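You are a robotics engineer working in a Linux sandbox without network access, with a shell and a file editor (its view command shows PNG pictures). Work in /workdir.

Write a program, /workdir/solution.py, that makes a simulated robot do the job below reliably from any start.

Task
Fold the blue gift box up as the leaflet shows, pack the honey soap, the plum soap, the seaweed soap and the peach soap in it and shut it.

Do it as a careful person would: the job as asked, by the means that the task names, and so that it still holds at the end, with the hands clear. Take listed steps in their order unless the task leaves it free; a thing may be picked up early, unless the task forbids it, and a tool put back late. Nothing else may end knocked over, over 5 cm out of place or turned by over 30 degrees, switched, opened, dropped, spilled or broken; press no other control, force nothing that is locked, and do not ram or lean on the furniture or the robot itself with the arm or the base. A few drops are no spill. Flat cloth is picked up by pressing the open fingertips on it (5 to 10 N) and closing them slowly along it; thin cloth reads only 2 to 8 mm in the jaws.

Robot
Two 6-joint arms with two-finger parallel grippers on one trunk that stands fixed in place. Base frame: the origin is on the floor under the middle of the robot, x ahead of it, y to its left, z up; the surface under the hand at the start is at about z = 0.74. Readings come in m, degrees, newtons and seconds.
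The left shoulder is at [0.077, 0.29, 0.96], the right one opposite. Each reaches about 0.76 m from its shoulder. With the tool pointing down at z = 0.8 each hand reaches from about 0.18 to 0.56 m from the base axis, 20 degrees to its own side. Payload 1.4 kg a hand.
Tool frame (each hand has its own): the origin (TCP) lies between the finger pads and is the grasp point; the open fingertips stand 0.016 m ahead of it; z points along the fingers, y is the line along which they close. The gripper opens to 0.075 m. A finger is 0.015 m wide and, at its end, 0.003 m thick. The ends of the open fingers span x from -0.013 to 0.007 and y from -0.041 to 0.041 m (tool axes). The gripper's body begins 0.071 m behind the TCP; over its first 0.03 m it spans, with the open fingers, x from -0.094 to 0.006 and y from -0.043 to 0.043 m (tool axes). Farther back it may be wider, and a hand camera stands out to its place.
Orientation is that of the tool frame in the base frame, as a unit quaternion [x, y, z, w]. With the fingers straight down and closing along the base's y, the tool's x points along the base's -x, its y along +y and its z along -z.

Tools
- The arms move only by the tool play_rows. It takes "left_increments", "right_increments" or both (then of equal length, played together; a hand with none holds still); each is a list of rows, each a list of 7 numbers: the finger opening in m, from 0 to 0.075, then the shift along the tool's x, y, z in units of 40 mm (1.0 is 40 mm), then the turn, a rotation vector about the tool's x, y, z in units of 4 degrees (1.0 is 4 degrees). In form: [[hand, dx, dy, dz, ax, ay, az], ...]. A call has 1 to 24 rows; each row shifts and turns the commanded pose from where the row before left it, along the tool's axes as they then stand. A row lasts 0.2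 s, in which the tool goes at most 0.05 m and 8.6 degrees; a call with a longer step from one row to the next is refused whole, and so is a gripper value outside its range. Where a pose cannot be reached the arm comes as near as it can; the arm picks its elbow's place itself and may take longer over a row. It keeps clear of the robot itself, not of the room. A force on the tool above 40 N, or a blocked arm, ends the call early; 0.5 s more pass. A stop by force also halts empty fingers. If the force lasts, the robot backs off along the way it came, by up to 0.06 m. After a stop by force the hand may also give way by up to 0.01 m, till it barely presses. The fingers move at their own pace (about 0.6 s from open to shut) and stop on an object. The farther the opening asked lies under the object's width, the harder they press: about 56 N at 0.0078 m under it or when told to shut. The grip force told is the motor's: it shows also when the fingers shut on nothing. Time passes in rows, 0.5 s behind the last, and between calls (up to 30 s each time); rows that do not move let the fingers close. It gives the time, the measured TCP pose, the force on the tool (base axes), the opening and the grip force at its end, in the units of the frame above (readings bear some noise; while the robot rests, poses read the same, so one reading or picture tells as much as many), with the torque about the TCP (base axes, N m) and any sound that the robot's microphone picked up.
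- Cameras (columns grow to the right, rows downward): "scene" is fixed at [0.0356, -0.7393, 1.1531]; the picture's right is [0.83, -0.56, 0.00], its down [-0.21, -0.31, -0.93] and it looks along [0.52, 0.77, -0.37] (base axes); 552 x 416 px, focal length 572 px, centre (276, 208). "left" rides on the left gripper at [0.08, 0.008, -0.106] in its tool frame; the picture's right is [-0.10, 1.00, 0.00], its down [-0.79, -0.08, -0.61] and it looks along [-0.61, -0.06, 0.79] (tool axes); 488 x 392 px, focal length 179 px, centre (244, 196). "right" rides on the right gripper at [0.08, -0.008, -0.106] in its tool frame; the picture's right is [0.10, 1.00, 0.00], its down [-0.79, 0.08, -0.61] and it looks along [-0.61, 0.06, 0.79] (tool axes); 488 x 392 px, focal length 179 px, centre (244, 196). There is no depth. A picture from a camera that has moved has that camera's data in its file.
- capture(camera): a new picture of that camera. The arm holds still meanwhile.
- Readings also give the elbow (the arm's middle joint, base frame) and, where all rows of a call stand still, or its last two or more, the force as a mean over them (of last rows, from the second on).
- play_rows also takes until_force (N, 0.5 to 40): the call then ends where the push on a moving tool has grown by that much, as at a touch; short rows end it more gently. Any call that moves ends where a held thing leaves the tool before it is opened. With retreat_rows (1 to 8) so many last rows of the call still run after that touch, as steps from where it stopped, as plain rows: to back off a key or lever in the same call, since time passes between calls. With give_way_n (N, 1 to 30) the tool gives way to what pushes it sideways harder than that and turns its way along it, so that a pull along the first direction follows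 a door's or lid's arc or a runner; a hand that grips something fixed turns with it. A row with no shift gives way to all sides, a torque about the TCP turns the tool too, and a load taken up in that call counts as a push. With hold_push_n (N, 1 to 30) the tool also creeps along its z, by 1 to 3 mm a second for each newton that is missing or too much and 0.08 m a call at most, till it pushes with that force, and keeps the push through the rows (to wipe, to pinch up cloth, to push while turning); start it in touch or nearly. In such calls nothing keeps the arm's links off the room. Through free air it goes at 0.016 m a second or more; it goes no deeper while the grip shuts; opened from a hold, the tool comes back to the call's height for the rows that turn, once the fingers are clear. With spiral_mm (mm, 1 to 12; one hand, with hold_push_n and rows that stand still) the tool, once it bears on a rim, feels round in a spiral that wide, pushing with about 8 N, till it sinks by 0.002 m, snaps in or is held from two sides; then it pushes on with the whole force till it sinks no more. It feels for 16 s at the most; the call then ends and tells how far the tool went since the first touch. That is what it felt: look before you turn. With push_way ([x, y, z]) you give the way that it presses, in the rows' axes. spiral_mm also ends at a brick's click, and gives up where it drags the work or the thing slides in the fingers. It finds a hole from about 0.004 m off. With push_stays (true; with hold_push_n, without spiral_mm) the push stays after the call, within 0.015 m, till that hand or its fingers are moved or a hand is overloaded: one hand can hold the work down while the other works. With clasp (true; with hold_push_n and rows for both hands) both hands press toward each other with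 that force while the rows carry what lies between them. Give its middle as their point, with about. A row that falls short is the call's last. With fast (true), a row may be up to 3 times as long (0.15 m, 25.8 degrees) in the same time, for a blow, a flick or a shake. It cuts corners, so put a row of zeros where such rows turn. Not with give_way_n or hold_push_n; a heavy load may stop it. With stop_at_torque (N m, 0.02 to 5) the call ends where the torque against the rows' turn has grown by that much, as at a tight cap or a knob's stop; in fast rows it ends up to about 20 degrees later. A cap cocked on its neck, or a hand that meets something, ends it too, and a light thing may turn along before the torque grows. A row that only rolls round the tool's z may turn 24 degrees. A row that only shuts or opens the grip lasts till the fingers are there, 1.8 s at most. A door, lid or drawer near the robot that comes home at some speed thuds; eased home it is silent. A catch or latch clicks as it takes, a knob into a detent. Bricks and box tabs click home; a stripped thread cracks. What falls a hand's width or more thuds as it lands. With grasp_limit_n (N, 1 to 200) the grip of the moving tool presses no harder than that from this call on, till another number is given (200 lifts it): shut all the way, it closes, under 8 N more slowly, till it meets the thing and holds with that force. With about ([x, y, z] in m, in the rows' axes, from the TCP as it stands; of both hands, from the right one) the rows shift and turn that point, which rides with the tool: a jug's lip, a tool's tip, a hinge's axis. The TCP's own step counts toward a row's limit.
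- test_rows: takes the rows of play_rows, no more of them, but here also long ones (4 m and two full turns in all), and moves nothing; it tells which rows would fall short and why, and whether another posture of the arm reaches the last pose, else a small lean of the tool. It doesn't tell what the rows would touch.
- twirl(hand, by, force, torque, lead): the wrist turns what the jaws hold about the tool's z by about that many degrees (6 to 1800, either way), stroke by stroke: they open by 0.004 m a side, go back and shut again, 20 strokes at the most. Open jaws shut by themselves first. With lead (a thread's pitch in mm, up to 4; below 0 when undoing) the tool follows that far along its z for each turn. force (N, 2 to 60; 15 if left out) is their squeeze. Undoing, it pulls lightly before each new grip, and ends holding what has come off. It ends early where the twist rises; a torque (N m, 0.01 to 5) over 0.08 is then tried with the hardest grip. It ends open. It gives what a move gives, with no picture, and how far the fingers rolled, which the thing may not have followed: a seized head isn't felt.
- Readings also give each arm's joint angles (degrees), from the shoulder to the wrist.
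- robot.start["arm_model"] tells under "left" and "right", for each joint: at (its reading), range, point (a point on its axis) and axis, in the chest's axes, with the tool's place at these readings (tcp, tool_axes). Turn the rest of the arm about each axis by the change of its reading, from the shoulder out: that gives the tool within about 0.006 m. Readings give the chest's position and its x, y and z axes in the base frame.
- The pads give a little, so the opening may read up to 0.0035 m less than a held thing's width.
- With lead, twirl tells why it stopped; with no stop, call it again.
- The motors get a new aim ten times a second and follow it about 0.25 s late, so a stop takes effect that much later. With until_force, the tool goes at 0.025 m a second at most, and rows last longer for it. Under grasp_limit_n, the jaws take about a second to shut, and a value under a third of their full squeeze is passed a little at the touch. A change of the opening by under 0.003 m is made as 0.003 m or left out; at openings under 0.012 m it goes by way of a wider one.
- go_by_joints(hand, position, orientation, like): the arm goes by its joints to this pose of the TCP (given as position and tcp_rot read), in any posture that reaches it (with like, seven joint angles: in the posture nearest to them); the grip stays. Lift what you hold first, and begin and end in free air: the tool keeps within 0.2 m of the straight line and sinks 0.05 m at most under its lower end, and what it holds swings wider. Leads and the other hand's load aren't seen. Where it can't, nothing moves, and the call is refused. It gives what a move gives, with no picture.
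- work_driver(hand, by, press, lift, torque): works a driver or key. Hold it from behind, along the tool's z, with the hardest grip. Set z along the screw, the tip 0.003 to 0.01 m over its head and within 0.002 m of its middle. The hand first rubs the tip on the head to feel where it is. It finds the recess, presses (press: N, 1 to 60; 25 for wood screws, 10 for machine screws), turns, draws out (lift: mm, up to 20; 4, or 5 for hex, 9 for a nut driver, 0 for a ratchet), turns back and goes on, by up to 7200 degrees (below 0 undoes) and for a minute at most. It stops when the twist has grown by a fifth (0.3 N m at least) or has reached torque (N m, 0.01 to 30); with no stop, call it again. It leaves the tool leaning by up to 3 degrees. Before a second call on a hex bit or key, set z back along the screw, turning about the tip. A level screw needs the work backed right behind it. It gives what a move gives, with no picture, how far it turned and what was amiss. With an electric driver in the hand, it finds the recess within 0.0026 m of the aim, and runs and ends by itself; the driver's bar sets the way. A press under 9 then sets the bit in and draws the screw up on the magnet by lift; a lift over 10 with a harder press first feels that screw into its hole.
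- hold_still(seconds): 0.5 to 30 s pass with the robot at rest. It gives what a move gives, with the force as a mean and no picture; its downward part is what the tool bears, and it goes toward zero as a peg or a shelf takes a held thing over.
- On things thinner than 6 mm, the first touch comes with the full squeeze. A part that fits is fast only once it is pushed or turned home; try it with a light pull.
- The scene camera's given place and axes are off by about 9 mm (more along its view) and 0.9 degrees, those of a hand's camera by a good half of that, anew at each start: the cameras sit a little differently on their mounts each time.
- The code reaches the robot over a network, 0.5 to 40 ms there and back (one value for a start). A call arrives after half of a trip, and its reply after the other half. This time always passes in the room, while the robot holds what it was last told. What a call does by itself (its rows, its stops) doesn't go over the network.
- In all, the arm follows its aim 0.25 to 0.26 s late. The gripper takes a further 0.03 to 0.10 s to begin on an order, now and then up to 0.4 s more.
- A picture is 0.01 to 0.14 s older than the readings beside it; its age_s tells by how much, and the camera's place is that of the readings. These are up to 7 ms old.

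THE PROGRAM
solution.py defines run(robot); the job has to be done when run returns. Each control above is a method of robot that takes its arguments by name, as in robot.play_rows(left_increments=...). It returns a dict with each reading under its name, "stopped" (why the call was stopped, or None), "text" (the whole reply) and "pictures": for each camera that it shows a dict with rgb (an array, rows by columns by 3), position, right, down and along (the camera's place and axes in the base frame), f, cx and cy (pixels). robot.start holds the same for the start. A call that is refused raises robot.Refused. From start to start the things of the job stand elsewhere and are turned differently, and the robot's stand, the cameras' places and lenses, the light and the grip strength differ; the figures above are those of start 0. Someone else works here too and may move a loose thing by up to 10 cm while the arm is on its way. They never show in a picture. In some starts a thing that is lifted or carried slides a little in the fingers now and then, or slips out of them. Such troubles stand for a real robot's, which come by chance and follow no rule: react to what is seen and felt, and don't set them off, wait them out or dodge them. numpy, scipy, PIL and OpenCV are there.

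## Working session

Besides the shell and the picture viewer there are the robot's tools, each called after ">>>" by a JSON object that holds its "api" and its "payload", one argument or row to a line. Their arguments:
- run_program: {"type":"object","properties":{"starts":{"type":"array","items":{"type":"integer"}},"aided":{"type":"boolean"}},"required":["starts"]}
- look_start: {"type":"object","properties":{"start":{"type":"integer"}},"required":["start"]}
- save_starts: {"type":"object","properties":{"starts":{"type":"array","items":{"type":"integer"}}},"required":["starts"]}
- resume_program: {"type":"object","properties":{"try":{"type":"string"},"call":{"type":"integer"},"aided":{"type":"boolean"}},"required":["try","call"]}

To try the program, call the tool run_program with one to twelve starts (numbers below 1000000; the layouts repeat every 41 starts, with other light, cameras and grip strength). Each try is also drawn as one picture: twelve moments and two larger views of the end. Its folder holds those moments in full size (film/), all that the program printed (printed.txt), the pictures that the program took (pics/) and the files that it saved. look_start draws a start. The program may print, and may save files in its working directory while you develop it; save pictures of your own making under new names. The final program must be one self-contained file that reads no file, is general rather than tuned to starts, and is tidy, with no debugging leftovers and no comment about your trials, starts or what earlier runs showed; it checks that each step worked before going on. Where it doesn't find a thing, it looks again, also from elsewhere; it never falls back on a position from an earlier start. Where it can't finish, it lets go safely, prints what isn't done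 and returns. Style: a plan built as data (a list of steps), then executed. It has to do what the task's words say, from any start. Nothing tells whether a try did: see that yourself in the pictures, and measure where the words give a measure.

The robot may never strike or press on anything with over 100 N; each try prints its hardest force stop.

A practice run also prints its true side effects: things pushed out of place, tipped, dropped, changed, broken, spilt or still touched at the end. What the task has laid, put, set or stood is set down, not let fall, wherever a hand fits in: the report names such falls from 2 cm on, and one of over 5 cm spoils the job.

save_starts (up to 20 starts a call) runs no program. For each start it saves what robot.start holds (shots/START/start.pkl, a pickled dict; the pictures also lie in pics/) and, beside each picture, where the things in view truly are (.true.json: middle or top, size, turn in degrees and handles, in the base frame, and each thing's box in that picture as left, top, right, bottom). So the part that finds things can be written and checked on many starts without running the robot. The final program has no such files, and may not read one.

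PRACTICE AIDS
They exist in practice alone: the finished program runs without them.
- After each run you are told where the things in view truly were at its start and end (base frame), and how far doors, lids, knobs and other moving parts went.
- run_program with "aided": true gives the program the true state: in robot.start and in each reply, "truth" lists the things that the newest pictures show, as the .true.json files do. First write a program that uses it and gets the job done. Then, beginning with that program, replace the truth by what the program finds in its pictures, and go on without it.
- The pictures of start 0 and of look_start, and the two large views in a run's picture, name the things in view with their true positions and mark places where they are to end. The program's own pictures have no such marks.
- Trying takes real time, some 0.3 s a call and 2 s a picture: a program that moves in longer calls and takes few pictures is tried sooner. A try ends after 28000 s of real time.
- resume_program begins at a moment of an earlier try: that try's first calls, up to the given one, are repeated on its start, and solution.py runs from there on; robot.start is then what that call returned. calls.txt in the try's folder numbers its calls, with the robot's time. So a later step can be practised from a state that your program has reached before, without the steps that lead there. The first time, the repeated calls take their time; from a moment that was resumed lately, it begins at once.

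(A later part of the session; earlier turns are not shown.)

```bash
cd /workdir; dev/L 086_start27 3 | head -n 42; dev/L 086_start6 3; dev/L 086_start0 1 | head -n 50
```

```text
== 086_start27
STEP 3 slide the blank into place #40
  m#41 drag:795 l [17 61 17] e[ 1 -1  2] F[ 0  0 -1] g0.0/40 r [ 32 -66  17] e[1 0 1] F[ 0  0 -1] g11.5/0 
  m#42 drag:796 l [17 61  2] e[0 1 1] F[ 1 -1 -6] g0.0/40 r [ 32 -66   2] e[-3 -1  1] F[ 1  1 -7] g0.0/1 
  m#43 drag:797 l [28 40  2] e[-3  9  1] F[  2  -6 -11] g0.0/39 r [ 73 -80   2] e[-15   5   1] F[ 4 -2 -7] g0.0/0 
  L#46 t49 drag:801 (317 14 -10.4) [-7.8 -3.7 -0.4] q0.94/520
  m#47 drag:806 l [22 41  2] e[-1 11  2] F[  2  -6 -11] g0.0/39 r [ 83 -76   2] e[-22   6   1] F[ 5 -1 -8] g0.0/0 
  L#50 t51 drag:801 (325 5 -6.5) [-7.8 -3.1 -0.5] q0.94/512
  m#51 drag:806 l [13 45  2] e[-3  4  2] F[ 1 -4 -9] g0.0/39 r [ 80 -74   2] e[-27   4   0] F[ 5 -1 -9] g0.0/0 
  L#54 t52 drag:801 (328 2 -5.3) [-7.3 -3.5 -0.3] q0.94/512
  m#55 drag:806 l [ 7 46  2] e[2 5 2] F[ 1 -4 -8] g0.0/40 r [ 83 -72   2] e[-34   4  -1] F[  6  -1 -10] g0.0/0 
  m#56 drag:808 l [ 9 51 32] e[-3  2 -2] F[0 0 0] g0.0/39 r [ 49 -72  32] e[-4  1 -3] F[ 0 -1  1] g0.0/0 
  m#57 slide:786 l [  5  91 102] e[-3  0 -3] F[-1  1  2] g0.0/40 r [  53 -112  102] e[-2 -1 -2] F[0 0 1] g0.0/0 
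  L#60 t56 slide:787 (328 5 -5.1) [-7.  -0.9 -0.1] q0.97/655
  m#61 drag:795 l [21 63 17] e[ 0 -1  3] F[ 1 -1 -2] g0.0/39 r [ 27 -65  17] e[0 1 2] F[ 0  0 -1] g0.0/0 
  m#62 drag:796 l [21 63  2] e[0 1 2] F[ 1 -1 -7] g0.0/39 r [ 27 -65   2] e[-1  0  1] F[ 0  0 -6] g0.0/0 
  m#63 drag:797 l [17 60  2] e[3 2 1] F[ 0 -2 -6] g0.0/39 r [ 34 -67   2] e[-6  2  1] F[ 3  0 -6] g0.0/0 
  L#66 t61 drag:801 (327 3 -5.1) [-7.6 -2.9 -0.1] q0.95/516
  m#67 drag:806 l [14 60  2] e[7 3 2] F[-1 -1 -6] g0.0/39 r [ 42 -65   2] e[-13   3   0] F[ 4  0 -7] g0.0/0 
  L#70 t62 drag:801 (327 3 -5.1) [-7.7 -3.2 -0.1] q0.94/516
  m#71 drag:806 l [10 60  2] e[11  2  2] F[-1 -1 -4] g0.0/39 r [ 50 -65   2] e[-20   3   1] F[ 5  0 -9] g0.0/0 
  L#74 t63 drag:801 (327 3 -5.1) [-7.5 -3.1 -0.1] q0.94/515
  m#75 drag:806 l [ 6 59  2] e[14  3  2] F[-2 -1 -4] g0.0/39 r [ 57 -65   2] e[-27   4   0] F[ 6  0 -9] g0.0/0 
  m#76 drag:808 l [19 63 32] e[-3  2 -4] F[0 1 2] g0.0/40 r [ 30 -64  32] e[-6 -1 -4] F[ 0 -1  2] g0.0/0 
  m#77 slide:786 l [ 16 102 102] e[-3  2 -3] F[0 0 1] g0.0/40 r [  33 -104  102] e[-3  1 -2] F[ 0 -1  1] g0.0/0 
  L#80 t67 slide:787 (328 5 -5.0) [-6.8 -0.9 -0. ] q0.97/663
  m#81 drag:795 l [21 63 17] e[ 0 -1  2] F[ 1 -1 -2] g0.0/40 r [ 27 -65  17] e[0 1 2] F[ 1  0 -2] g0.0/0 
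  m#82 drag:796 l [21 63  2] e[-2  2  1] F[ 1 -1 -7] g0.0/40 r [ 27 -65   2] e[-2  0  1] F[ 0  1 -6] g0.0/0 
  m#83 drag:797 l [17 60  2] e[2 3 1] F[ 0 -2 -7] g0.0/39 r [ 34 -67   2] e[-6  1  1] F[ 3  0 -7] g0.0/0 
  L#86 t72 drag:801 (327 3 -5.1) [-7.5 -2.8 -0.1] q0.94/514
  m#87 drag:806 l [13 60  2] e[6 3 1] F[ 0 -2 -6] g0.0/40 r [ 42 -66   2] e[-13   1   0] F[ 4  0 -8] g0.0/0 
  L#90 t74 drag:801 (328 3 -5.1) [-7.5 -3.1 -0.1] q0.94/513
  m#91 drag:806 l [ 9 59  2] e[10  4  2] F[-1 -2 -5] g0.0/39 r [ 49 -66   2] e[-19   3   0] F[ 5  0 -9] g0.0/0 
  L#94 t75 drag:801 (328 3 -5.2) [-7.4 -3.2 -0.2] q0.94/513
  m#95 drag:806 l [ 5 58  2] e[13  4  2] F[-2 -2 -5] g0.0/40 r [ 57 -65   2] e[-26   3   0] F[  6   0 -10] g0.0/0 
  m#96 drag:808 l [18 64 32] e[-3  4 -4] F[-1  1  2] g0.0/40 r [ 30 -65  32] e[-5  0 -4] F[ 0 -1  2] g0.0/0 
  m#97 slide:786 l [ 14 103 102] e[-1  3 -3] F[0 0 1] g0.0/39 r [  34 -105  102] e[-4 -1 -5] F[ 0 -1  2] g0.0/0 
  L#100 t78 slide:787 (328 5 -5.0) [-7.8 -0.7 -0. ] q0.97/662
  m#101 drag:795 l [21 63 17] e[0 0 1] F[ 0  0 -1] g0.0/39 r [ 27 -65  17] e[-1  2  1] F[ 0  0 -1] g0.0/0 
  m#102 drag:796 l [21 63  2] e[-1  0  1] F[ 1 -1 -7] g0.0/39 r [ 27 -65   2] e[-2  0  1] F[ 0  0 -6] g0.0/0 
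  m#103 drag:797 l [17 59  2] e[3 3 1] F[ 0 -2 -6] g0.0/39 r [ 34 -67   2] e[-6  1  1] F[ 3  0 -6] g0.0/0 
  L#106 t84 drag:801 (328 3 -5.1) [-8.4 -3.  -0.1] q0.95/518
== 086_start6
STEP 3 slide the blank into place #51
  m#52 drag:795 l [ 42 -68  17] e[ 2 -1  3] F[ 0  0 -1] g0.0/43 r [91 51 17] e[-2  1  2] F[ 0  0 -1] g0.0/0 
  m#53 drag:796 l [ 42 -68   2] e[2 1 2] F[ 0  0 -6] g0.0/43 r [91 51  2] e[0 0 3] F[ 0  0 -6] g0.0/0 
  m#54 drag:797 l [106 -29   2] e[11  3  2] F[-3 -2 -4] g0.0/43 r [62 91  2] e[-5  3  2] F[ 2 -1 -6] g0.0/0 
  L#57 t71 drag:801 (533 100 -155.8) [ 6.4 -1.3  0.2] q0.94/396
  m#58 drag:806 l [103 -60   2] e[13  3  2] F[-3 -2 -4] g0.0/42 r [67 78  2] e[-17   4   2] F[ 4 -1 -7] g0.0/0 
  L#61 t73 drag:801 (520 100 -147.1) [ 6.5 -1.8 -0.1] q0.94/412
  m#62 drag:806 l [ 90 -65   2] e[14  4  1] F[-3 -2 -4] g0.0/42 r [53 83  2] e[-32   3   1] F[ 6  0 -9] g0.0/0 
  L#65 t74 drag:801 (518 100 -146.3) [ 4.7 -2.5  0.7] q0.89/411
  m#66 drag:806 l [ 94 -65   2] e[12 -1  2] F[-3 -1 -3] g0.0/43 r [36 91  2] e[-29   4   1] F[ 5 -1 -8] g0.0/0 
  m#67 drag:808 l [ 84 -57  32] e[-2  1 -4] F[0 1 2] g0.0/43 r [59 72 32] e[-6  1 -9] F[ 0 -1  2] g0.0/0 
  m#68 slide:786 l [ 62 -91 102] e[ 0 -1 -4] F[-1  1  3] g0.0/43 r [ 81 105 102] e[-4  3 -5] F[ 0 -1  2] g0.0/0 
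  L#71 t78 slide:787 (520 110 -137.2) [ 6.8 -0.3 -0.2] q0.97/589
  m#72 drag:795 l [ -4 -45  17] e[3 0 4] F[ 0  0 -1] g0.0/43 r [114   5  17] e[-1  3  3] F[ 1  0 -1] g0.0/0 
  m#73 drag:796 l [ -4 -45   2] e[ 0 -1  2] F[ 0  0 -6] g0.0/43 r [114   5   2] e[-3  2  3] F[ 0  0 -6] g0.0/0 
  m#74 drag:797 l [ 79 -61   2] e[15  3  3] F[-3 -2 -4] g0.0/43 r [120  61   2] e[-13   9   2] F[ 3 -2 -6] g0.0/0 
  L#77 t86 drag:801 (409 112 -84.2) [-96.7  18.5  43.8] q0.00/1
FAILED Trouble('the box is not where it was expected') [('slide', 785), ('drag', 801)]
  END  [[0.506, 0.094, 0.75], 142.0, 0]
== 086_start0
STEP 1 make room on the left #25
  m#26 view_side:812 l [157 266 170] e[ 0 -2 -5] F[-1  1  2] g74.9/0 
  m#28 pick:882 l [162 233  74] e[ 2 -2  0] F[0 0 0] g74.9/0 
  m#30 follow:933 l [159 233  39] e[ 2 -1  2] F[ 0  0 -1] g74.9/0 
  m#31 follow:933 l [159 235   2] e[ 3 -2 15] F[ 1  0 -8] g74.9/0 
  m#32 pick:893 l [159 235   2] e[ 5 -2 15] F[ 1  0 -8] g0.0/10 
  m#33 pick:894 l [159 235  72] e[-1 -2 -4] F[0 0 1] g0.0/10 
  m#34 view_side:812 l [157 266 170] e[ 0 -2  1] F[ 1  0 -1] g74.9/0 
  m#36 pick:882 l [170 241  74] e[ 1 -2  2] F[ 0  0 -1] g74.9/0 
  m#38 follow:933 l [168 241  39] e[ 2 -2  3] F[ 0  0 -2] g74.9/0 
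  m#39 follow:933 l [167 244   1] e[ 3 -2 16] F[ 1  0 -8] g74.9/0 
  m#40 pick:893 l [167 244   1] e[ 4 -2 16] F[ 1  0 -8] g0.0/13 
  m#41 pick:894 l [167 244  71] e[-2 -2 -4] F[0 0 2] g0.0/14 
  m#42 view_side:812 l [157 266 170] e[ 0 -2  0] F[0 0 0] g74.9/0 
  m#44 pick:882 l [171 242  74] e[-1 -1  2] F[ 0  0 -1] g74.9/0 
  m#46 follow:933 l [169 242  39] e[ 2 -1  4] F[ 0  0 -2] g74.9/0 
  m#47 follow:933 l [168 243   1] e[ 2 -2 17] F[ 1  0 -8] g74.9/0 
  m#48 pick:893 l [168 243   1] e[ 4 -2 17] F[ 1  0 -8] g0.0/10 
  m#49 pick:894 l [168 243  71] e[-1 -1 -3] F[0 0 1] g0.0/10 
  m#50 view_side:812 l [157 266 170] e[-1 -2  2] F[ 1  0 -1] g74.6/0 
  m#52 pick:882 l [170 240  74] e[0 0 3] F[ 0  0 -1] g74.6/0 
  m#54 follow:933 l [169 240  39] e[ 1 -1  4] F[ 0  0 -2] g74.6/0 
  m#55 follow:933 l [168 241   1] e[ 2 -2 17] F[ 1  0 -8] g74.6/0 
  m#56 pick:893 l [168 241   1] e[ 4 -2 16] F[ 1  0 -8] g0.0/43 
  m#57 pick:894 l [168 241  71] e[-3 -1 -3] F[0 0 1] g0.0/43 
  m#58 view_side:812 l [157 266 170] e[ 0 -1  2] F[ 1  0 -1] g74.9/0 
  m#60 pick:882 l [171 237  74] e[ 1 -2  3] F[ 0  0 -1] g74.9/0 
  m#62 follow:933 l [168 237  39] e[ 2 -1  4] F[ 0  0 -2] g74.9/0 
  m#63 follow:933 l [167 238   1] e[ 2 -2 16] F[ 1  0 -8] g74.9/0 
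  m#64 pick:893 l [167 238   1] e[ 4 -2 16] F[ 1  0 -8] g0.0/42 
  m#65 pick:894 l [167 238  71] e[-2 -2 -2] F[0 0 1] g0.0/42 
FAILED Trouble('the soaps could not be set aside') []
  END  [[0.458, -0.009, 0.75], -52.0, 0]
```

```bash
cd /workdir; ls runs/086_start6 | head -50 | tr '\n' ' '; cat dev/sheet.py; grep -n "def slide" -A42 dev/steps_v1.py | head -80
```

```text
calls.txt film film.png log.txt looks.pkl pics printed.txt solution.py states.pkl v10.png v12.png v13.png v15.png v16.png v18.png v19.png v2.png v21.png v22.png v24.png v25.png v27.png v29.png v3.png v31.png v4.png v40.png v42.png v51.png v55.png v56.png v57.png v59.png v6.png v60.png v61.png v63.png v64.png v65.png v69.png v7.png v70.png v71.png v75.png v76.png v77.png v78.png v79.png v80.png v9.png import sys,glob,os
from PIL import Image, ImageDraw
import numpy as np
# usage: sheet.py run|last pattern[,pattern] cols scale [crop] 
r=sys.argv[1]
r=sorted(glob.glob('/workdir/runs/*'))[-1] if r=='last' else sorted(glob.glob(f'/workdir/runs/{r}*'))[0]
fs=[]
for p in sys.argv[2].split(','):
    sl=None
    if '@' in p: p,sl=p.split('@')
    f=sorted(glob.glob(f'{r}/pics/*{p}*.png'),key=lambda x:int(os.path.basename(x).split('_')[0]))
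    if sl: f=eval(f'f[{sl}]'); f=[f] if isinstance(f,str) else f
    fs+=f
cols=int(sys.argv[3]); sc=float(sys.argv[4])
crop=eval(sys.argv[5]) if len(sys.argv)>5 else None
ims=[]
for f in fs:
    m=Image.open(f).convert('RGB')
    if crop: m=m.crop(crop)
    m=Image.fromarray((255*(np.array(m)/255.)**0.75).astype('uint8'))
    m=m.resize((int(m.width*sc),int(m.height*sc)),Image.LANCZOS); ImageDraw.Draw(m).text((3,3),os.path.basename(f)[:-4],fill=(255,0,0)); ims.append(m)
w=max(m.width for m in ims);h=max(m.height for m in ims)
W=Image.new('RGB',(w*cols,h*((len(ims)+cols-1)//cols)))
for i,m in enumerate(ims): W.paste(m,(w*(i%cols),h*(i//cols)))
W.save('/workdir/v/a.png'); print(W.size,len(ims))
```

View /workdir/runs/086_start6/film.png

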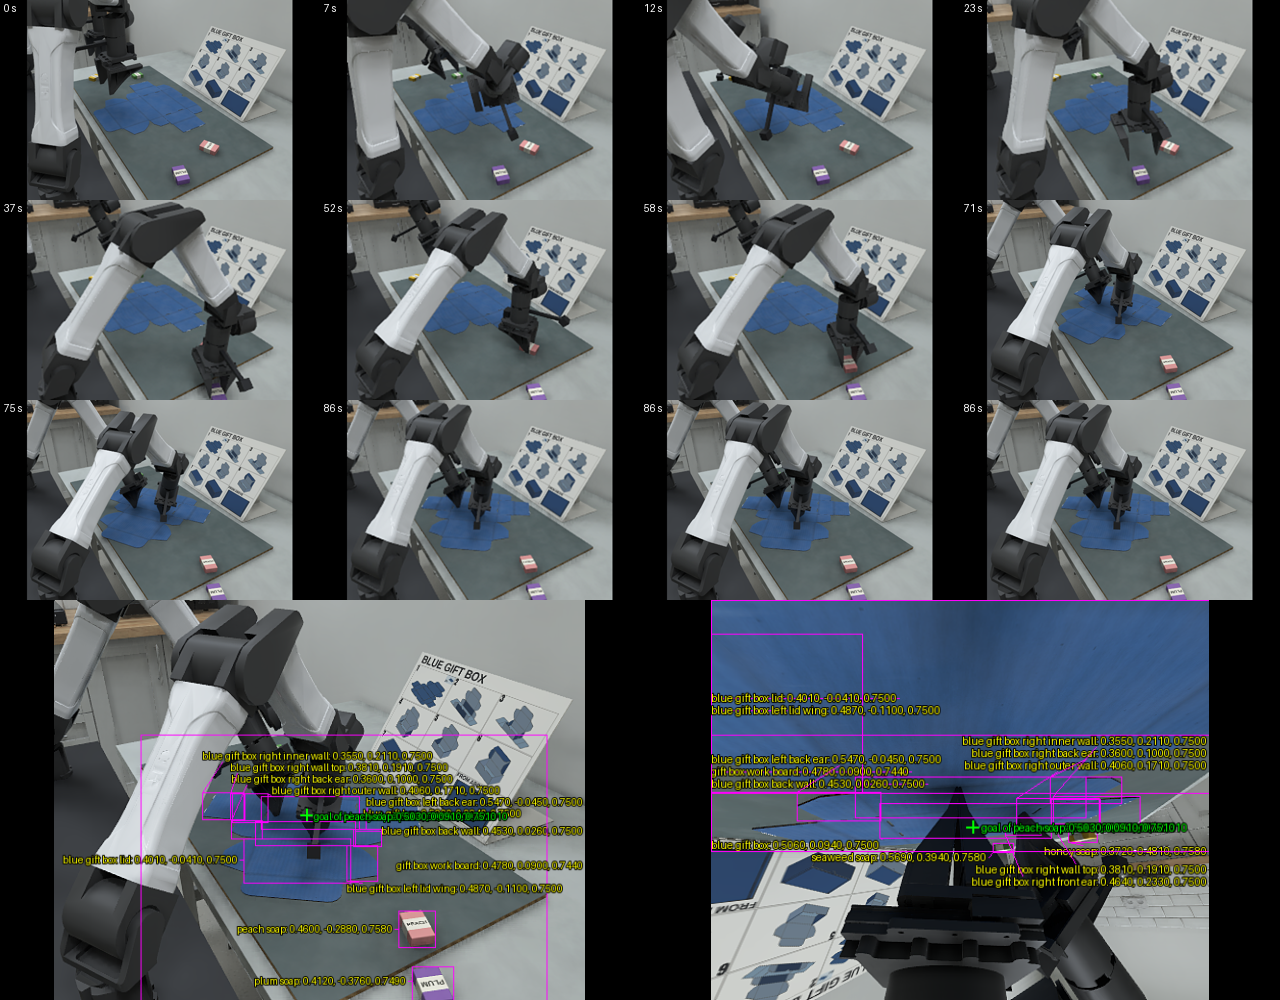

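```bash
cd /workdir; dev/L 086_start12 | cut -c1-140
```

```text
== 086_start12
STEP 0 find the blank #0
  far 0.672 [ 0.1  0.1 -0.5 -1.1  1.1 -1.2 -0.2] [-0.1 -1.2  0.9 -3.7 -1.2 -0.1  0.4]
STEP 1 make room on the left #25
STEP 2 make room on the right #38
STEP 3 slide the blank into place #51
  L#57 t68 drag:801 (378 37 -1.7) [8.1 0.3 0.3] q0.92/454
  L#61 t70 drag:801 (384 2 -1.7) [7.8 0.6 0.3] q0.95/442
  L#66 t73 slide:787 (384 2 -1.5) [8.2 1.5 0.5] q0.96/612
STEP 4 lift the right inner wall #66
  L#82 t104 pry:979 (383 3 -1.5) [7.4 2.5 0.5] q0.95/277 ri=20 !rt -2/4
STEP 5 lift the left inner wall #84
  L#100 t139 pry:979 (384 3 -1.5) [7.7 3.3 0.5] q0.97/392 li=25
STEP 6 lift the right wing #102
  L#118 t174 pry:979 (385 4 -1.5) [8.8 4.2 0.5] q0.93/353 rw=0 !ri 21/16
  L#131 t197 pry:979 (385 4 -1.5) [9.  4.  0.5] q0.93/353 rw=0 !ri 21/16
  L#144 t219 pry:979 (385 4 -1.6) [8.  4.  0.4] q0.93/352 rw=0 !ri 21/16
  L#157 t242 pry:979 (385 4 -1.6) [7.8 4.6 0.4] q0.93/350 rw=0 !ri 21/16
  L#170 t264 pry:979 (385 3 -1.6) [8.2 4.4 0.4] q0.93/352 rw=0 !ri 21/16
  L#183 t286 pry:979 (385 3 -1.7) [8.4 4.2 0.3] q0.93/350 rw=0 !ri 21/16
  L#191 t296 pry:979 (385 3 -1.7) [8.4 4.2 0.3] q0.93/342 rw=0 !ri 21/16
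  L#204 t318 pry:979 (385 3 -1.7) [8.5 3.8 0.3] q0.93/351 rw=0 !ri 21/16
  L#217 t341 pry:979 (386 3 -1.8) [8.7 4.8 0.2] q0.93/350 rw=0
  L#230 t363 pry:979 (386 3 -1.9) [8.9 4.6 0.1] q0.93/349 rw=0
  L#243 t385 pry:979 (386 2 -1.8) [8.5 4.4 0.2] q0.94/351 rw=0
  L#256 t408 pry:979 (386 2 -1.9) [8.9 4.4 0.1] q0.94/347 rw=-0 !ri 21/16
  L#269 t430 pry:979 (386 2 -1.9) [8.  4.  0.1] q0.93/349 rw=0 !ri 21/16
  L#282 t453 pry:979 (386 2 -1.9) [7.7 3.9 0.1] q0.94/349 rw=-0 !ri 21/16
  L#295 t475 pry:979 (386 2 -1.9) [7.9 4.7 0.1] q0.94/349 rw=0
  L#308 t497 pry:979 (386 2 -2.0) [8.  4.7 0. ] q0.94/349 rw=0
FAILED Trouble('the right wing would not lift') [('pry_wing', 996)]
  END rt=4 ri=16 [[0.378, -0.003, 0.75], -92.0, 0]
```

```bash
cd /workdir; dev/L 086_start18 | cut -c1-150
```

```text
== 086_start18
STEP 0 find the blank #0
  far 0.704 [ 0.4 -0.3  0.9 -0.1 -0.1 -2.7  0.2] [-0.1 -0.3  0.3  1.7  0.4  1.  -0.7]
STEP 1 make room on the left #25
STEP 2 make room on the right #27
STEP 3 slide the blank into place #40
  L#46 t48 drag:801 (387 19 -0.4) [-9.  -1.1 -0.4] q0.92/514
  L#50 t50 drag:801 (387 -0 -0.5) [-8.9 -3.2 -0.5] q0.94/517
  L#55 t53 slide:787 (388 2 -0.4) [-8.1 -0.3 -0.4] q0.96/632
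STEP 4 lift the right inner wall #55
  L#71 t84 pry:979 (387 1 -0.4) [-9.2 -1.3 -0.4] q0.98/418 ri=23 !rt -1/4
STEP 5 lift the left inner wall #73
  L#89 t119 pry:979 (386 3 -0.2) [-9.6  0.4 -0.2] q0.98/353 li=22 !rt -1/4
STEP 6 lift the right wing #91
  L#107 t154 pry:979 (388 2 -0.4) [-8.1  0.2 -0.4] q0.94/433 rw=1 !rt -1/4
  L#120 t177 pry:979 (388 2 -0.5) [-8.2  0.3 -0.5] q0.94/431 rw=1 !rt -1/4
  L#133 t200 pry:979 (388 2 -0.5) [-8.  -0.  -0.5] q0.94/432 rw=1 !rt -1/4
  L#146 t222 pry:979 (388 2 -0.6) [-8.9 -0.1 -0.6] q0.94/428 rw=2 !rt -1/4
  L#159 t245 pry:979 (388 2 -0.6) [-8.8 -0.4 -0.6] q0.94/412 rw=2 !rt -1/4
  L#172 t268 pry:979 (388 1 -0.6) [-8.6  0.2 -0.6] q0.94/412 rw=1 !rt -1/4
  L#185 t290 pry:979 (388 1 -0.6) [-8.7  0.2 -0.6] q0.94/413 rw=2 !rt -1/4
  L#198 t312 pry:979 (389 1 -0.7) [-8.5  0.2 -0.7] q0.94/411 rw=1 !rt -1/4
  L#211 t335 pry:979 (389 1 -0.7) [-8.3 -0.3 -0.7] q0.94/414 rw=2 !rt -1/4
  L#224 t358 pry:979 (389 1 -0.7) [-8.3 -0.4 -0.7] q0.94/414 rw=2 !rt -1/4
  L#237 t380 pry:979 (389 0 -0.7) [-8.1  0.1 -0.7] q0.93/432 rw=12 !rt -1/4
  L#250 t403 pry:979 (389 -0 -0.8) [-8.2 -0.1 -0.8] q0.92/429 rw=25 !rt -1/4
STEP 7 lift the back wall #251
  L#262 t428 raise_back:1016 (385 -2 -3.0) [-9.5 -0.1  0. ] q0.91/425 B=19 L=4 rw=24
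STEP 8 lift the front wall #262
  L#272 t449 pinch_front:1039 (385 1 -2.3) [-7.1 -0.5 -0.3] q0.90/497 F=54 B=20 L=-0 !rt -2/4
  L#278 t460 pinch_front:1043 (384 -2 -2.3) [-8.4 -2.8 -0.3] q0.80/537 F=42 !rt -1/4
STEP 9 fold the back wall up #278
  L#289 t480 fold_back:1062 (385 -0 -1.2) [-8.5 -1.3 -0.2] q0.90/1078 B=54 L=-8 F=43 rw=23 !rt -2/4
STEP 10 slide the box into place #289
STEP 11 fold the front wall up #289
  L#304 t510 fold_front:1086 (386 -0 -0.9) [-8.  -1.5  0.1] q0.86/1065 F=91 lfe=-37 rfe=-36 B=53 !rt -3/4
STEP 12 hold the front wall #304
STEP 13 fold the right front ear in #308
  L#318 t537 fold_ear:1150 (388 -1 -0.4) [-8.9 -1.8 -0.4] q0.91/795 F=89 L=-8 rfe=94
STEP 14 fold the right back ear in #318
  L#327 t551 fold_ear:1150 (388 0 -0.5) [-9.5 -0.8 -0.5] q0.87/811 B=33 L=-7 rbe=97
STEP 15 change hands #327
STEP 16 let go #331
  L#337 t567 release:1115 (387 0 -1.0) [-9.2 -0.9  0. ] q0.86/939 !rt -2/4
STEP 17 fold the left front ear in #337
  L#347 t584 fold_ear:1150 (388 -1 -1.4) [-9.4 -0.5 -0.4] q0.90/954 F=89 L=-7 lfe=92 !rt -2/4
STEP 18 fold the left back ear in #347
  L#356 t599 fold_ear:1150 (388 -1 -1.6) [-9.3 -1.2 -0.6] q0.92/1044 B=31 L=-5 lbe=87 !rt -2/4
STEP 19 hold the back wall upright #356
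  L#363 t610 hold_ear:1171 (387 1 -1.6) [-9.8  0.8 -0.6] q0.95/402 B=92 L=-9 lbe=94
STEP 20 let go #363
  L#369 t616 release:1115 (388 -2 -1.4) [-9.3 -1.5 -0.4] q0.98/620
STEP 21 flatten the right wing #369
  L#376 t626 flatten_wing:1188 (388 -0 -1.1) [-9.  -0.4 -0.1] q0.97/648 L=-10 rw=-28
STEP 22 roll the right wall #376
  L#383 t642 roll_side:1209 (385 4 -3.0) [-8.6 -0.1  0. ] q0.92/396 ro=89 rt=17 ri=108 !rt 17/24
STEP 23 bear on the right wall #383
STEP 24 lock the right wall #384
   NOTE 390 heard: click, click
   NOTE 391 stopped in row 8 (right hand): the held thing left the tool; the commanded pose is now the measured one
STEP 25 hold the right wall #392
STEP 26 let go #393
  L#399 t672 release:1115 (387 2 -2.1) [-7.9 -1.1 -0.1] q0.92/670 !rt 89/94
STEP 27 roll the left wall #399
  L#406 t687 roll_side:1209 (388 -1 -2.4) [-8.3  0.4 -0.4] q0.85/284 lo=88 lt=18 li=110 !li 110/115 !rt 89/94
STEP 28 bear on the left wall #406
STEP 29 let go #407
  L#413 t694 release:1115 (389 -4 -3.1) [-8.5 -1.  -0.1] q0.93/593 !li 110/116
STEP 30 lock the left wall #413
   NOTE 419 heard: click, click
   NOTE 420 stopped in row 8 (left hand): the held thing left the tool; the commanded pose is now the measured one
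STEP 31 let go #421
  L#427 t719 release:1115 (397 -9 -5.0) [-7.2 -0.5 -0. ] q0.97/912
STEP 32 pack the honey soap #427
  L#439 t735 stow:1283 (397 -10 -5.0) [-6.9 -1.7  0. ] q0.94/731
  soap [-0. 58. 11.] 0.0 0
STEP 33 pack the plum soap #444
  L#464 t764 stow:1283 (396 -8 -4.8) [-7.8 -0.2  0.2] q0.90/563
  soap [  2. -60.  11.] 1.0 0
STEP 34 pack the seaweed soap #469
  L#481 t787 stow:1283 (397 -11 -5.2) [-7.3 -3.  -0.2] q0.80/578 !rt 88/93
  soap [ 1. 19. 11.] 0.0 0
STEP 35 pack the peach soap #486
  L#498 t811 stow:1283 (396 -8 -4.9) [-8.1 -0.5  0.1] q0.79/525 !ro 84/90 !rt 88/93
  soap [  3. -20.  11.] 0.0 0
STEP 36 hold the tuck #503
  L#507 t824 hold_tuck:1315 (397 -8 -5.0) [-7.5  0.1  0. ] q0.87/921 L=-9 T=-1
  L#514 t833 hold_tuck:1321 (397 -9 -5.1) [-7.4 -1.  -0.1] q0.85/778 L=6 T=1 !rt 87/93
STEP 37 fold the left wing #514
  L#522 t845 fold_wing:1349 (397 -8 -5.4) [-7.7 -0.  -0.4] q0.87/686 L=4 lw=82 !rt 87/93 !lw 82/89
STEP 38 let go #522
STEP 39 hold the tuck #523
  L#527 t850 hold_tuck:1315 (398 -9 -5.3) [-7.5 -0.6 -0.3] q0.86/1033 L=1 T=2 !rt 87/93
  L#534 t860 hold_tuck:1321 (398 -9 -5.2) [-7.3  0.4 -0.2] q0.87/882 L=7 T=0
STEP 40 fold the right wing #534
  L#542 t872 fold_wing:1349 (404 -2 -4.0) [-6.7 -0.2 -1. ] q0.85/836 L=5 rw=90 !rt 86/93 !rw 90/84
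STEP 41 fold the tuck #542
STEP 42 let go #544
STEP 43 shut the lid #545
  L#549 t882 shut_lid:1365 (401 -2 -4.6) [-7.9 -0.9 -0.6] q0.86/1091 L=1 T=48 !rt 86/93 !lw 88/82 !rw 90/84
   NOTE 563 stopped in row 3 (right hand): the held thing left the tool; the commanded pose is now the measured one
  L#570 t911 shut_lid:1391 (415 -6 -3.9) [ -5.  192.1  70.1] TILT 8 q0.00/1 L=89 T=94 !lt 88/97 !li 90/84 !rt 86/93 !lw 88/83 !rw 90/84 !L 89/-8 !T 94
FAILED Trouble('the box is not where it was expected') [('shut_lid', 1391), ('logged_look', 1494)]
  END lt=97 li=84 F=90 ro=90 rt=93 lbe=90 ri=86 B=89 lw=83 rw=84 L=-8 T=88 [[0.42, -0.198, 0.764], -164.0, 8]
```

```bash
cd /workdir; dev/L 086_start12 4 | head -14;  dev/L 086_start12 6 | head -28; dev/L 086_start18 6 | sed -n '2,15p;115,140p'
```

```text
== 086_start12
STEP 4 lift the right inner wall #66
  m#67 park:926 r [  57 -240  160] e[-1  3 -6] F[-1 -1  3] g0.0/0 
  m#68 press:911 l [ 0  0 17] e[-1 -4  2] F[0 1 0] g0.0/0 
  m#69 press:912 l [0 0 2] e[-1 -3  0] F[  0  -3 -19] g0.0/0 
  m#70 stroke_edge:957 r [   0 -236   12] e[ 0  3 -1] F[0 0 1] g0.0/0 
  m#71 stroke_edge:958 r [   0 -221    0] e[-5  7  0] F[ 1  7 -7] g0.0/0 
  m#72 stroke_edge:961 r [   0 -217   21] e[-5  5 -6] F[0 7 3] g0.0/0 
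  m#73 stroke_edge:961 r [   0 -204   42] e[-6  0 -8] F[-1  6  0] g0.0/0 
  m#74 stroke_edge:966 r [   0 -239   44] e[-1  2 -4] F[0 0 3] g0.0/0 
  m#75 stroke_edge:957 r [   0 -236   12] e[ 1  1 -1] F[0 0 0] g0.0/0 
  m#76 stroke_edge:958 r [   0 -221    0] e[-1  6  1] F[ 0  5 -5] g0.0/0 
  m#77 stroke_edge:961 r [   0 -184   55] e[-1  0 -5] F[-1  0  3] g0.0/0 
  m#78 stroke_edge:966 r [   0 -216   71] e[-2  1 -6] F[-1 -1  4] g0.0/0 
== 086_start12
STEP 6 lift the right wing #102
  m#103 pry_wing:994 r [ 120 -200  100] e[-1  2 -3] F[0 0 1] g0.0/0 
  m#104 press:911 l [180  30  17] e[-3 -4  1] F[0 0 0] g0.0/0 
  m#105 press:912 l [180  30   2] e[-5 -4 -1] F[  0  -3 -20] g0.0/0 
  m#106 stroke_edge:957 r [ 188 -151   12] e[-1  3  0] F[0 0 0] g0.0/0 
  m#107 stroke_edge:958 r [ 188 -136    0] e[-5  5  3] F[ 1  8 -7] g0.0/0 
  m#108 stroke_edge:961 r [ 188 -133   16] e[-4  2 -9] F[0 8 1] g0.0/0 
  m#109 stroke_edge:961 r [ 188 -122   33] e[ -6  -8 -20] F[-1  7  0] g0.0/0 
  m#110 stroke_edge:966 r [ 188 -156   38] e[-1  3 -7] F[0 0 2] g0.0/0 
  m#111 stroke_edge:957 r [ 188 -151   12] e[1 1 1] F[0 0 0] g0.0/0 
  m#112 stroke_edge:958 r [ 188 -136    0] e[0 3 3] F[ 1  6 -6] g0.0/0 
  m#113 stroke_edge:961 r [ 188 -107   44] e[-6 10 -8] F[ 0 -1  2] g0.0/0 
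  m#114 stroke_edge:966 r [ 188 -136   61] e[ 1  4 -5] F[-1 -1  2] g0.0/0 
  m#115 pry:978 r [ 188 -161   60] e[-1  4 -7] F[ 0 -1  2] g0.0/0 
  L#118 t174 pry:979 (385 4 -1.5) [8.8 4.2 0.5] q0.93/353 rw=0 !ri 21/16
  m#119 stroke_edge:957 r [ 188 -151   12] e[-1  3  1] F[0 0 0] g0.0/0 
  m#120 stroke_edge:958 r [ 188 -136    0] e[-3  3  3] F[ 1  8 -7] g0.0/0 
  m#121 stroke_edge:961 r [ 188 -133   16] e[ -3   1 -12] F[-1  8  1] g0.0/0 
  m#122 stroke_edge:961 r [ 188 -122   33] e[-17  44 -15] F[0 0 0] g0.0/0 
  m#123 stroke_edge:966 r [ 188 -156   38] e[-2  1 -8] F[0 0 2] g0.0/0 
  m#124 stroke_edge:957 r [ 188 -151   12] e[0 0 0] F[0 0 0] g0.0/0 
  m#125 stroke_edge:958 r [ 188 -136    0] e[-1  2  4] F[ 1  6 -7] g0.0/0 
  m#126 stroke_edge:961 r [ 188 -107   44] e[ -7  10 -10] F[ 0 -1  2] g0.0/0 
  m#127 stroke_edge:966 r [ 188 -136   61] e[ 1  1 -7] F[-1 -1  2] g0.0/0 
  m#128 pry:978 r [ 188 -161   60] e[-2  3 -6] F[ 0 -1  2] g0.0/0 
  L#131 t197 pry:979 (385 4 -1.5) [9.  4.  0.5] q0.93/353 rw=0 !ri 21/16
  m#132 stroke_edge:957 r [ 188 -151   12] e[-1  3  0] F[0 0 0] g0.0/0 
STEP 6 lift the right wing #91
  m#92 pry_wing:994 r [ 120 -200  100] e[ 0  3 -3] F[0 0 1] g0.0/0 
  m#93 press:911 l [180  30  17] e[-3 -3  1] F[0 0 0] g0.0/35 
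  m#94 press:912 l [180  30   2] e[-4 -4 -3] F[  0  -3 -19] g0.0/35 
  m#95 stroke_edge:957 r [ 188 -151   12] e[-1  1 -2] F[0 0 0] g0.0/0 
  m#96 stroke_edge:958 r [ 188 -136    0] e[-3  3  2] F[ 1  8 -6] g0.0/0 
  m#97 stroke_edge:961 r [ 188 -133   16] e[ -3   1 -11] F[-1  8  1] g0.0/0 
  m#98 stroke_edge:961 r [ 188 -122   33] e[ -3  -9 -19] F[-1  7  0] g0.0/0 
  m#99 stroke_edge:966 r [ 188 -156   38] e[-4  6 -8] F[ 0 -1  2] g0.0/0 
  m#100 stroke_edge:957 r [ 188 -151   12] e[ 0  0 -1] F[0 0 0] g0.0/0 
  m#101 stroke_edge:958 r [ 188 -136    0] e[0 1 5] F[ 1  7 -7] g0.0/0 
  m#102 stroke_edge:961 r [ 188 -107   44] e[-4 10 -6] F[ 0 -1  1] g0.0/0 
  m#103 stroke_edge:966 r [ 188 -136   61] e[ 1  2 -7] F[ 0 -1  2] g0.0/0 
  m#104 pry:978 r [ 188 -161   60] e[-2  3 -8] F[ 0 -1  2] g0.0/0 
  L#224 t358 pry:979 (389 1 -0.7) [-8.3 -0.4 -0.7] q0.94/414 rw=2 !rt -1/4
  m#225 stroke_edge:957 r [ 188 -151   12] e[ 0  1 -1] F[0 0 0] g0.0/0 
  m#226 stroke_edge:958 r [ 188 -136    0] e[-1  5  3] F[ 1  8 -6] g0.0/0 
  m#227 stroke_edge:961 r [ 188 -133   16] e[ 0  3 -9] F[-1  7  1] g0.0/0 
  m#228 stroke_edge:961 r [ 188 -122   33] e[-17  44 -17] F[ 0 -1  1] g0.0/0 
  m#229 stroke_edge:966 r [ 188 -156   38] e[-2  2 -8] F[ 0 -1  2] g0.0/0 
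  m#230 stroke_edge:957 r [ 188 -151   12] e[-1 -1 -3] F[0 0 1] g0.0/0 
  m#231 stroke_edge:958 r [ 188 -136    0] e[0 3 4] F[ 1  6 -6] g0.0/0 
  m#232 stroke_edge:961 r [ 188 -107   44] e[ -2 -19 -12] F[0 4 1] g0.0/0 
  m#233 stroke_edge:966 r [ 188 -136   61] e[-3  6 -8] F[ 0 -1  2] g0.0/0 
  m#234 pry:978 r [ 188 -161   60] e[-2  3 -9] F[ 0 -1  2] g0.0/0 
  L#237 t380 pry:979 (389 0 -0.7) [-8.1  0.1 -0.7] q0.93/432 rw=12 !rt -1/4
  m#238 stroke_edge:957 r [ 188 -151   12] e[ 0  0 -2] F[0 0 0] g0.0/0 
  m#239 stroke_edge:958 r [ 188 -136    0] e[-3  3  2] F[ 1  8 -6] g0.0/0 
  m#240 stroke_edge:961 r [ 188 -133   16] e[-1  2 -5] F[0 8 0] g0.0/0 
  m#241 stroke_edge:961 r [ 188 -122   33] e[ -2  -4 -11] F[-1  7 -2] g0.0/0 
  m#242 stroke_edge:966 r [ 188 -156   38] e[-3  4 -8] F[0 0 2] g0.0/0 
  m#243 stroke_edge:957 r [ 188 -151   12] e[ 1 -1  0] F[0 0 0] g0.0/0 
  m#244 stroke_edge:958 r [ 188 -136    0] e[1 4 4] F[ 1  6 -6] g0.0/0 
  m#245 stroke_edge:961 r [ 188 -107   44] e[ 1 -7 -6] F[0 2 1] g0.0/0 
  m#246 stroke_edge:966 r [ 188 -136   61] e[-3  2 -9] F[ 0 -1  2] g0.0/0 
  m#247 pry:978 r [ 188 -161   60] e[ -2   5 -10] F[ 0 -1  3] g0.0/0 
  L#250 t403 pry:979 (389 -0 -0.8) [-8.2 -0.1 -0.8] q0.92/429 rw=25 !rt -1/4
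  m#251 back_off:917 l [158  78  84] e[ 0 -5 -6] F[-1  2  2] g0.0/35 
```

```bash
cd /workdir; dev/L 086_start18 41 43; dev/L 085 43 | tail -n 32
```

```text
== 086_start18
STEP 41 fold the tuck #542
  m#543 fold_tuck:1325 l [ 68  66 168] e[-1  1  1] F[ 1 -2 -5] g1.0/51 
  m#544 fold_tuck:1326 l [ 35  66 180] e[ 1  2 -1] F[ 0  0 -3] g1.0/50 
STEP 42 let go #544
  m#545 free_tuck:1359 l [ 35 146 180] e[-2 -1 -5] F[-1  1  2] g40.1/0 
STEP 43 shut the lid #545
  m#546 park:926 l [ 14 244 160] e[-2  1 -1] F[0 0 0] g0.3/0 r [  47 -235  160] e[-1  1  0] F[0 0 0] g0.0/36 
  L#549 t882 shut_lid:1365 (401 -2 -4.6) [-7.9 -0.9 -0.6] q0.86/1091 L=1 T=48 !rt 86/93 !lw 88/82 !rw 90/84
  m#550 shut_lid:1381 r [ 38 -15 202] e[-1 -2  1] F[0 0 0] g49.6/0 
  m#551 follow:933 r [ 26 -15 192] e[ 2 -3 -3] F[-1  0  0] g49.6/0 
  m#552 follow:933 r [ 14 -13 180] e[ 1 -4 -3] F[ 0  1 -2] g49.6/0 
  m#553 follow:933 r [  5 -12 162] e[-3 -5  0] F[ 1  1 -4] g49.6/0 
  m#554 follow:933 r [ -4 -10 146] e[-8 -5 -4] F[ 1  1 -2] g46.9/0 
  m#555 follow:933 r [ -9 -10 137] e[-2 -5 -6] F[ 0  0 -1] g43.9/0 
  m#556 follow:933 r [-17 -10 135] e[ 5 -5 -5] F[-1  0 -1] g40.1/2 
  m#557 follow:933 r [-25 -15 123] e[8 0 1] F[-1  0 -2] g40.1/2 
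  m#558 follow:933 r [-38 -15 112] e[13  0  5] F[-2  0 -2] g40.1/1 
  m#559 follow:933 r [-38 -15 100] e[15  1 11] F[-1  1 -3] g40.5/2 
  m#560 follow:933 r [-55 -16  77] e[27  5 25] F[-2  1 -5] g40.5/4 
  m#561 follow:933 r [-45 -15  74] e[23  5 28] F[ 1  3 -7] g40.5/4 
  m#562 follow:933 r [-56 -18  50] e[41  9 52] F[ -2   3 -10] g41.5/8 
   NOTE 563 stopped in row 3 (right hand): the held thing left the tool; the commanded pose is now the measured one
  m#564 shut_lid:1387 r [-15 -15  87] e[17 11 17] F[-2  0 -4] g59.8/1 
  m#565 shut_lid:1388 r [-20 -15  62] e[22 11 36] F[  5   5 -17] g59.8/1 
  m#566 shut_lid:1389 r [-20 -15 142] e[ -4  -1 -10] F[-1 -2  4] g59.5/0 
  m#567 park:926 r [  53 -235  160] e[ -5   2 -13] F[-1 -1  5] g52.7/51 
  L#570 t911 shut_lid:1391 (415 -6 -3.9) [ -5.  192.1  70.1] TILT 8 q0.00/1 L=89 T=94 !lt 88/97 !li 90/84 !rt 86/93 !lw 88/83 !rw 90/84 !L 89/-8 !T 94/88
FAILED Trouble('the box is not where it was expected') [('shut_lid', 1391), ('logged_look', 1494)]
  END lt=97 li=84 F=90 ro=90 rt=93 lbe=90 ri=86 B=89 lw=83 rw=84 L=-8 T=88 [[0.42, -0.198, 0.764], -164.0, 8]
== 085_start23
STEP 43 shut the lid #436
  m#437 park:926 l [ 24 234 160] e[-2 -1  1] F[ 0  0 -1] g0.0/5 r [  41 -245  160] e[-2  0  0] F[0 0 0] g0.0/24 
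  L#440 t674 shut_lid:1365 (402 6 -2.2) [ 1.7 -5.4 -1.2] q0.79/1272 L=-1 T=49 !lw 94/89
  m#441 shut_lid:1381 r [ 43 -15 203] e[ 0 -3  2] F[ 0  0 -1] g50.3/0 
  m#442 follow:933 r [ 31 -15 193] e[ 1 -3 -3] F[0 0 0] g50.3/0 
  m#443 follow:933 r [ 19 -13 182] e[ 0 -5 -2] F[ 0  1 -2] g50.3/1 
  m#444 follow:933 r [  5 -11 162] e[-4 -7  0] F[ 1  2 -4] g50.3/1 
  m#445 follow:933 r [ -4  -8 146] e[-6 -8 -3] F[ 1  1 -3] g47.4/1 
  m#446 follow:933 r [-11  -7 136] e[ 1 -7 -6] F[ 0  1 -2] g41.8/1 
  m#447 follow:933 r [-19  -8 135] e[ 7 -6 -6] F[-1  0 -1] g41.1/2 
  m#448 follow:933 r [-25 -15 123] e[9 0 1] F[-1  0 -2] g41.1/2 
  m#449 follow:933 r [-39 -15 112] e[9 0 1] F[-1  0 -1] g41.1/2 
  m#450 follow:933 r [-38 -15 100] e[ 4 -1  2] F[ 0  0 -2] g41.1/1 
  m#451 follow:933 r [-46 -14  85] e[ 5 -1  3] F[ 0  0 -2] g41.1/2 
  m#452 follow:933 r [-45 -15  74] e[ 2 -1  3] F[ 1  1 -3] g41.1/2 
  m#453 follow:933 r [-48 -14  59] e[ 3 -2  4] F[ 2  2 -4] g41.1/2 
  m#454 shut_lid:1387 r [-15 -15  87] e[ 0 -4 -1] F[-1  0 -2] g60.3/1 
  m#455 shut_lid:1388 r [-20 -15  62] e[ 0 -3 -1] F[ 0  1 -5] g60.3/0 
  m#456 shut_lid:1389 r [-20 -15 142] e[ 0 -2 -4] F[-1  0  1] g60.3/0 
  m#457 park:926 r [  43 -244  160] e[-1  0  1] F[ 0  0 -1] g0.0/37 
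  L#460 t702 shut_lid:1391 (396 3 -3.5) [-0.1 -5.6 -0.5] q0.84/608 L=90 T=87 !lw 94/89
DONE 44 t702
```

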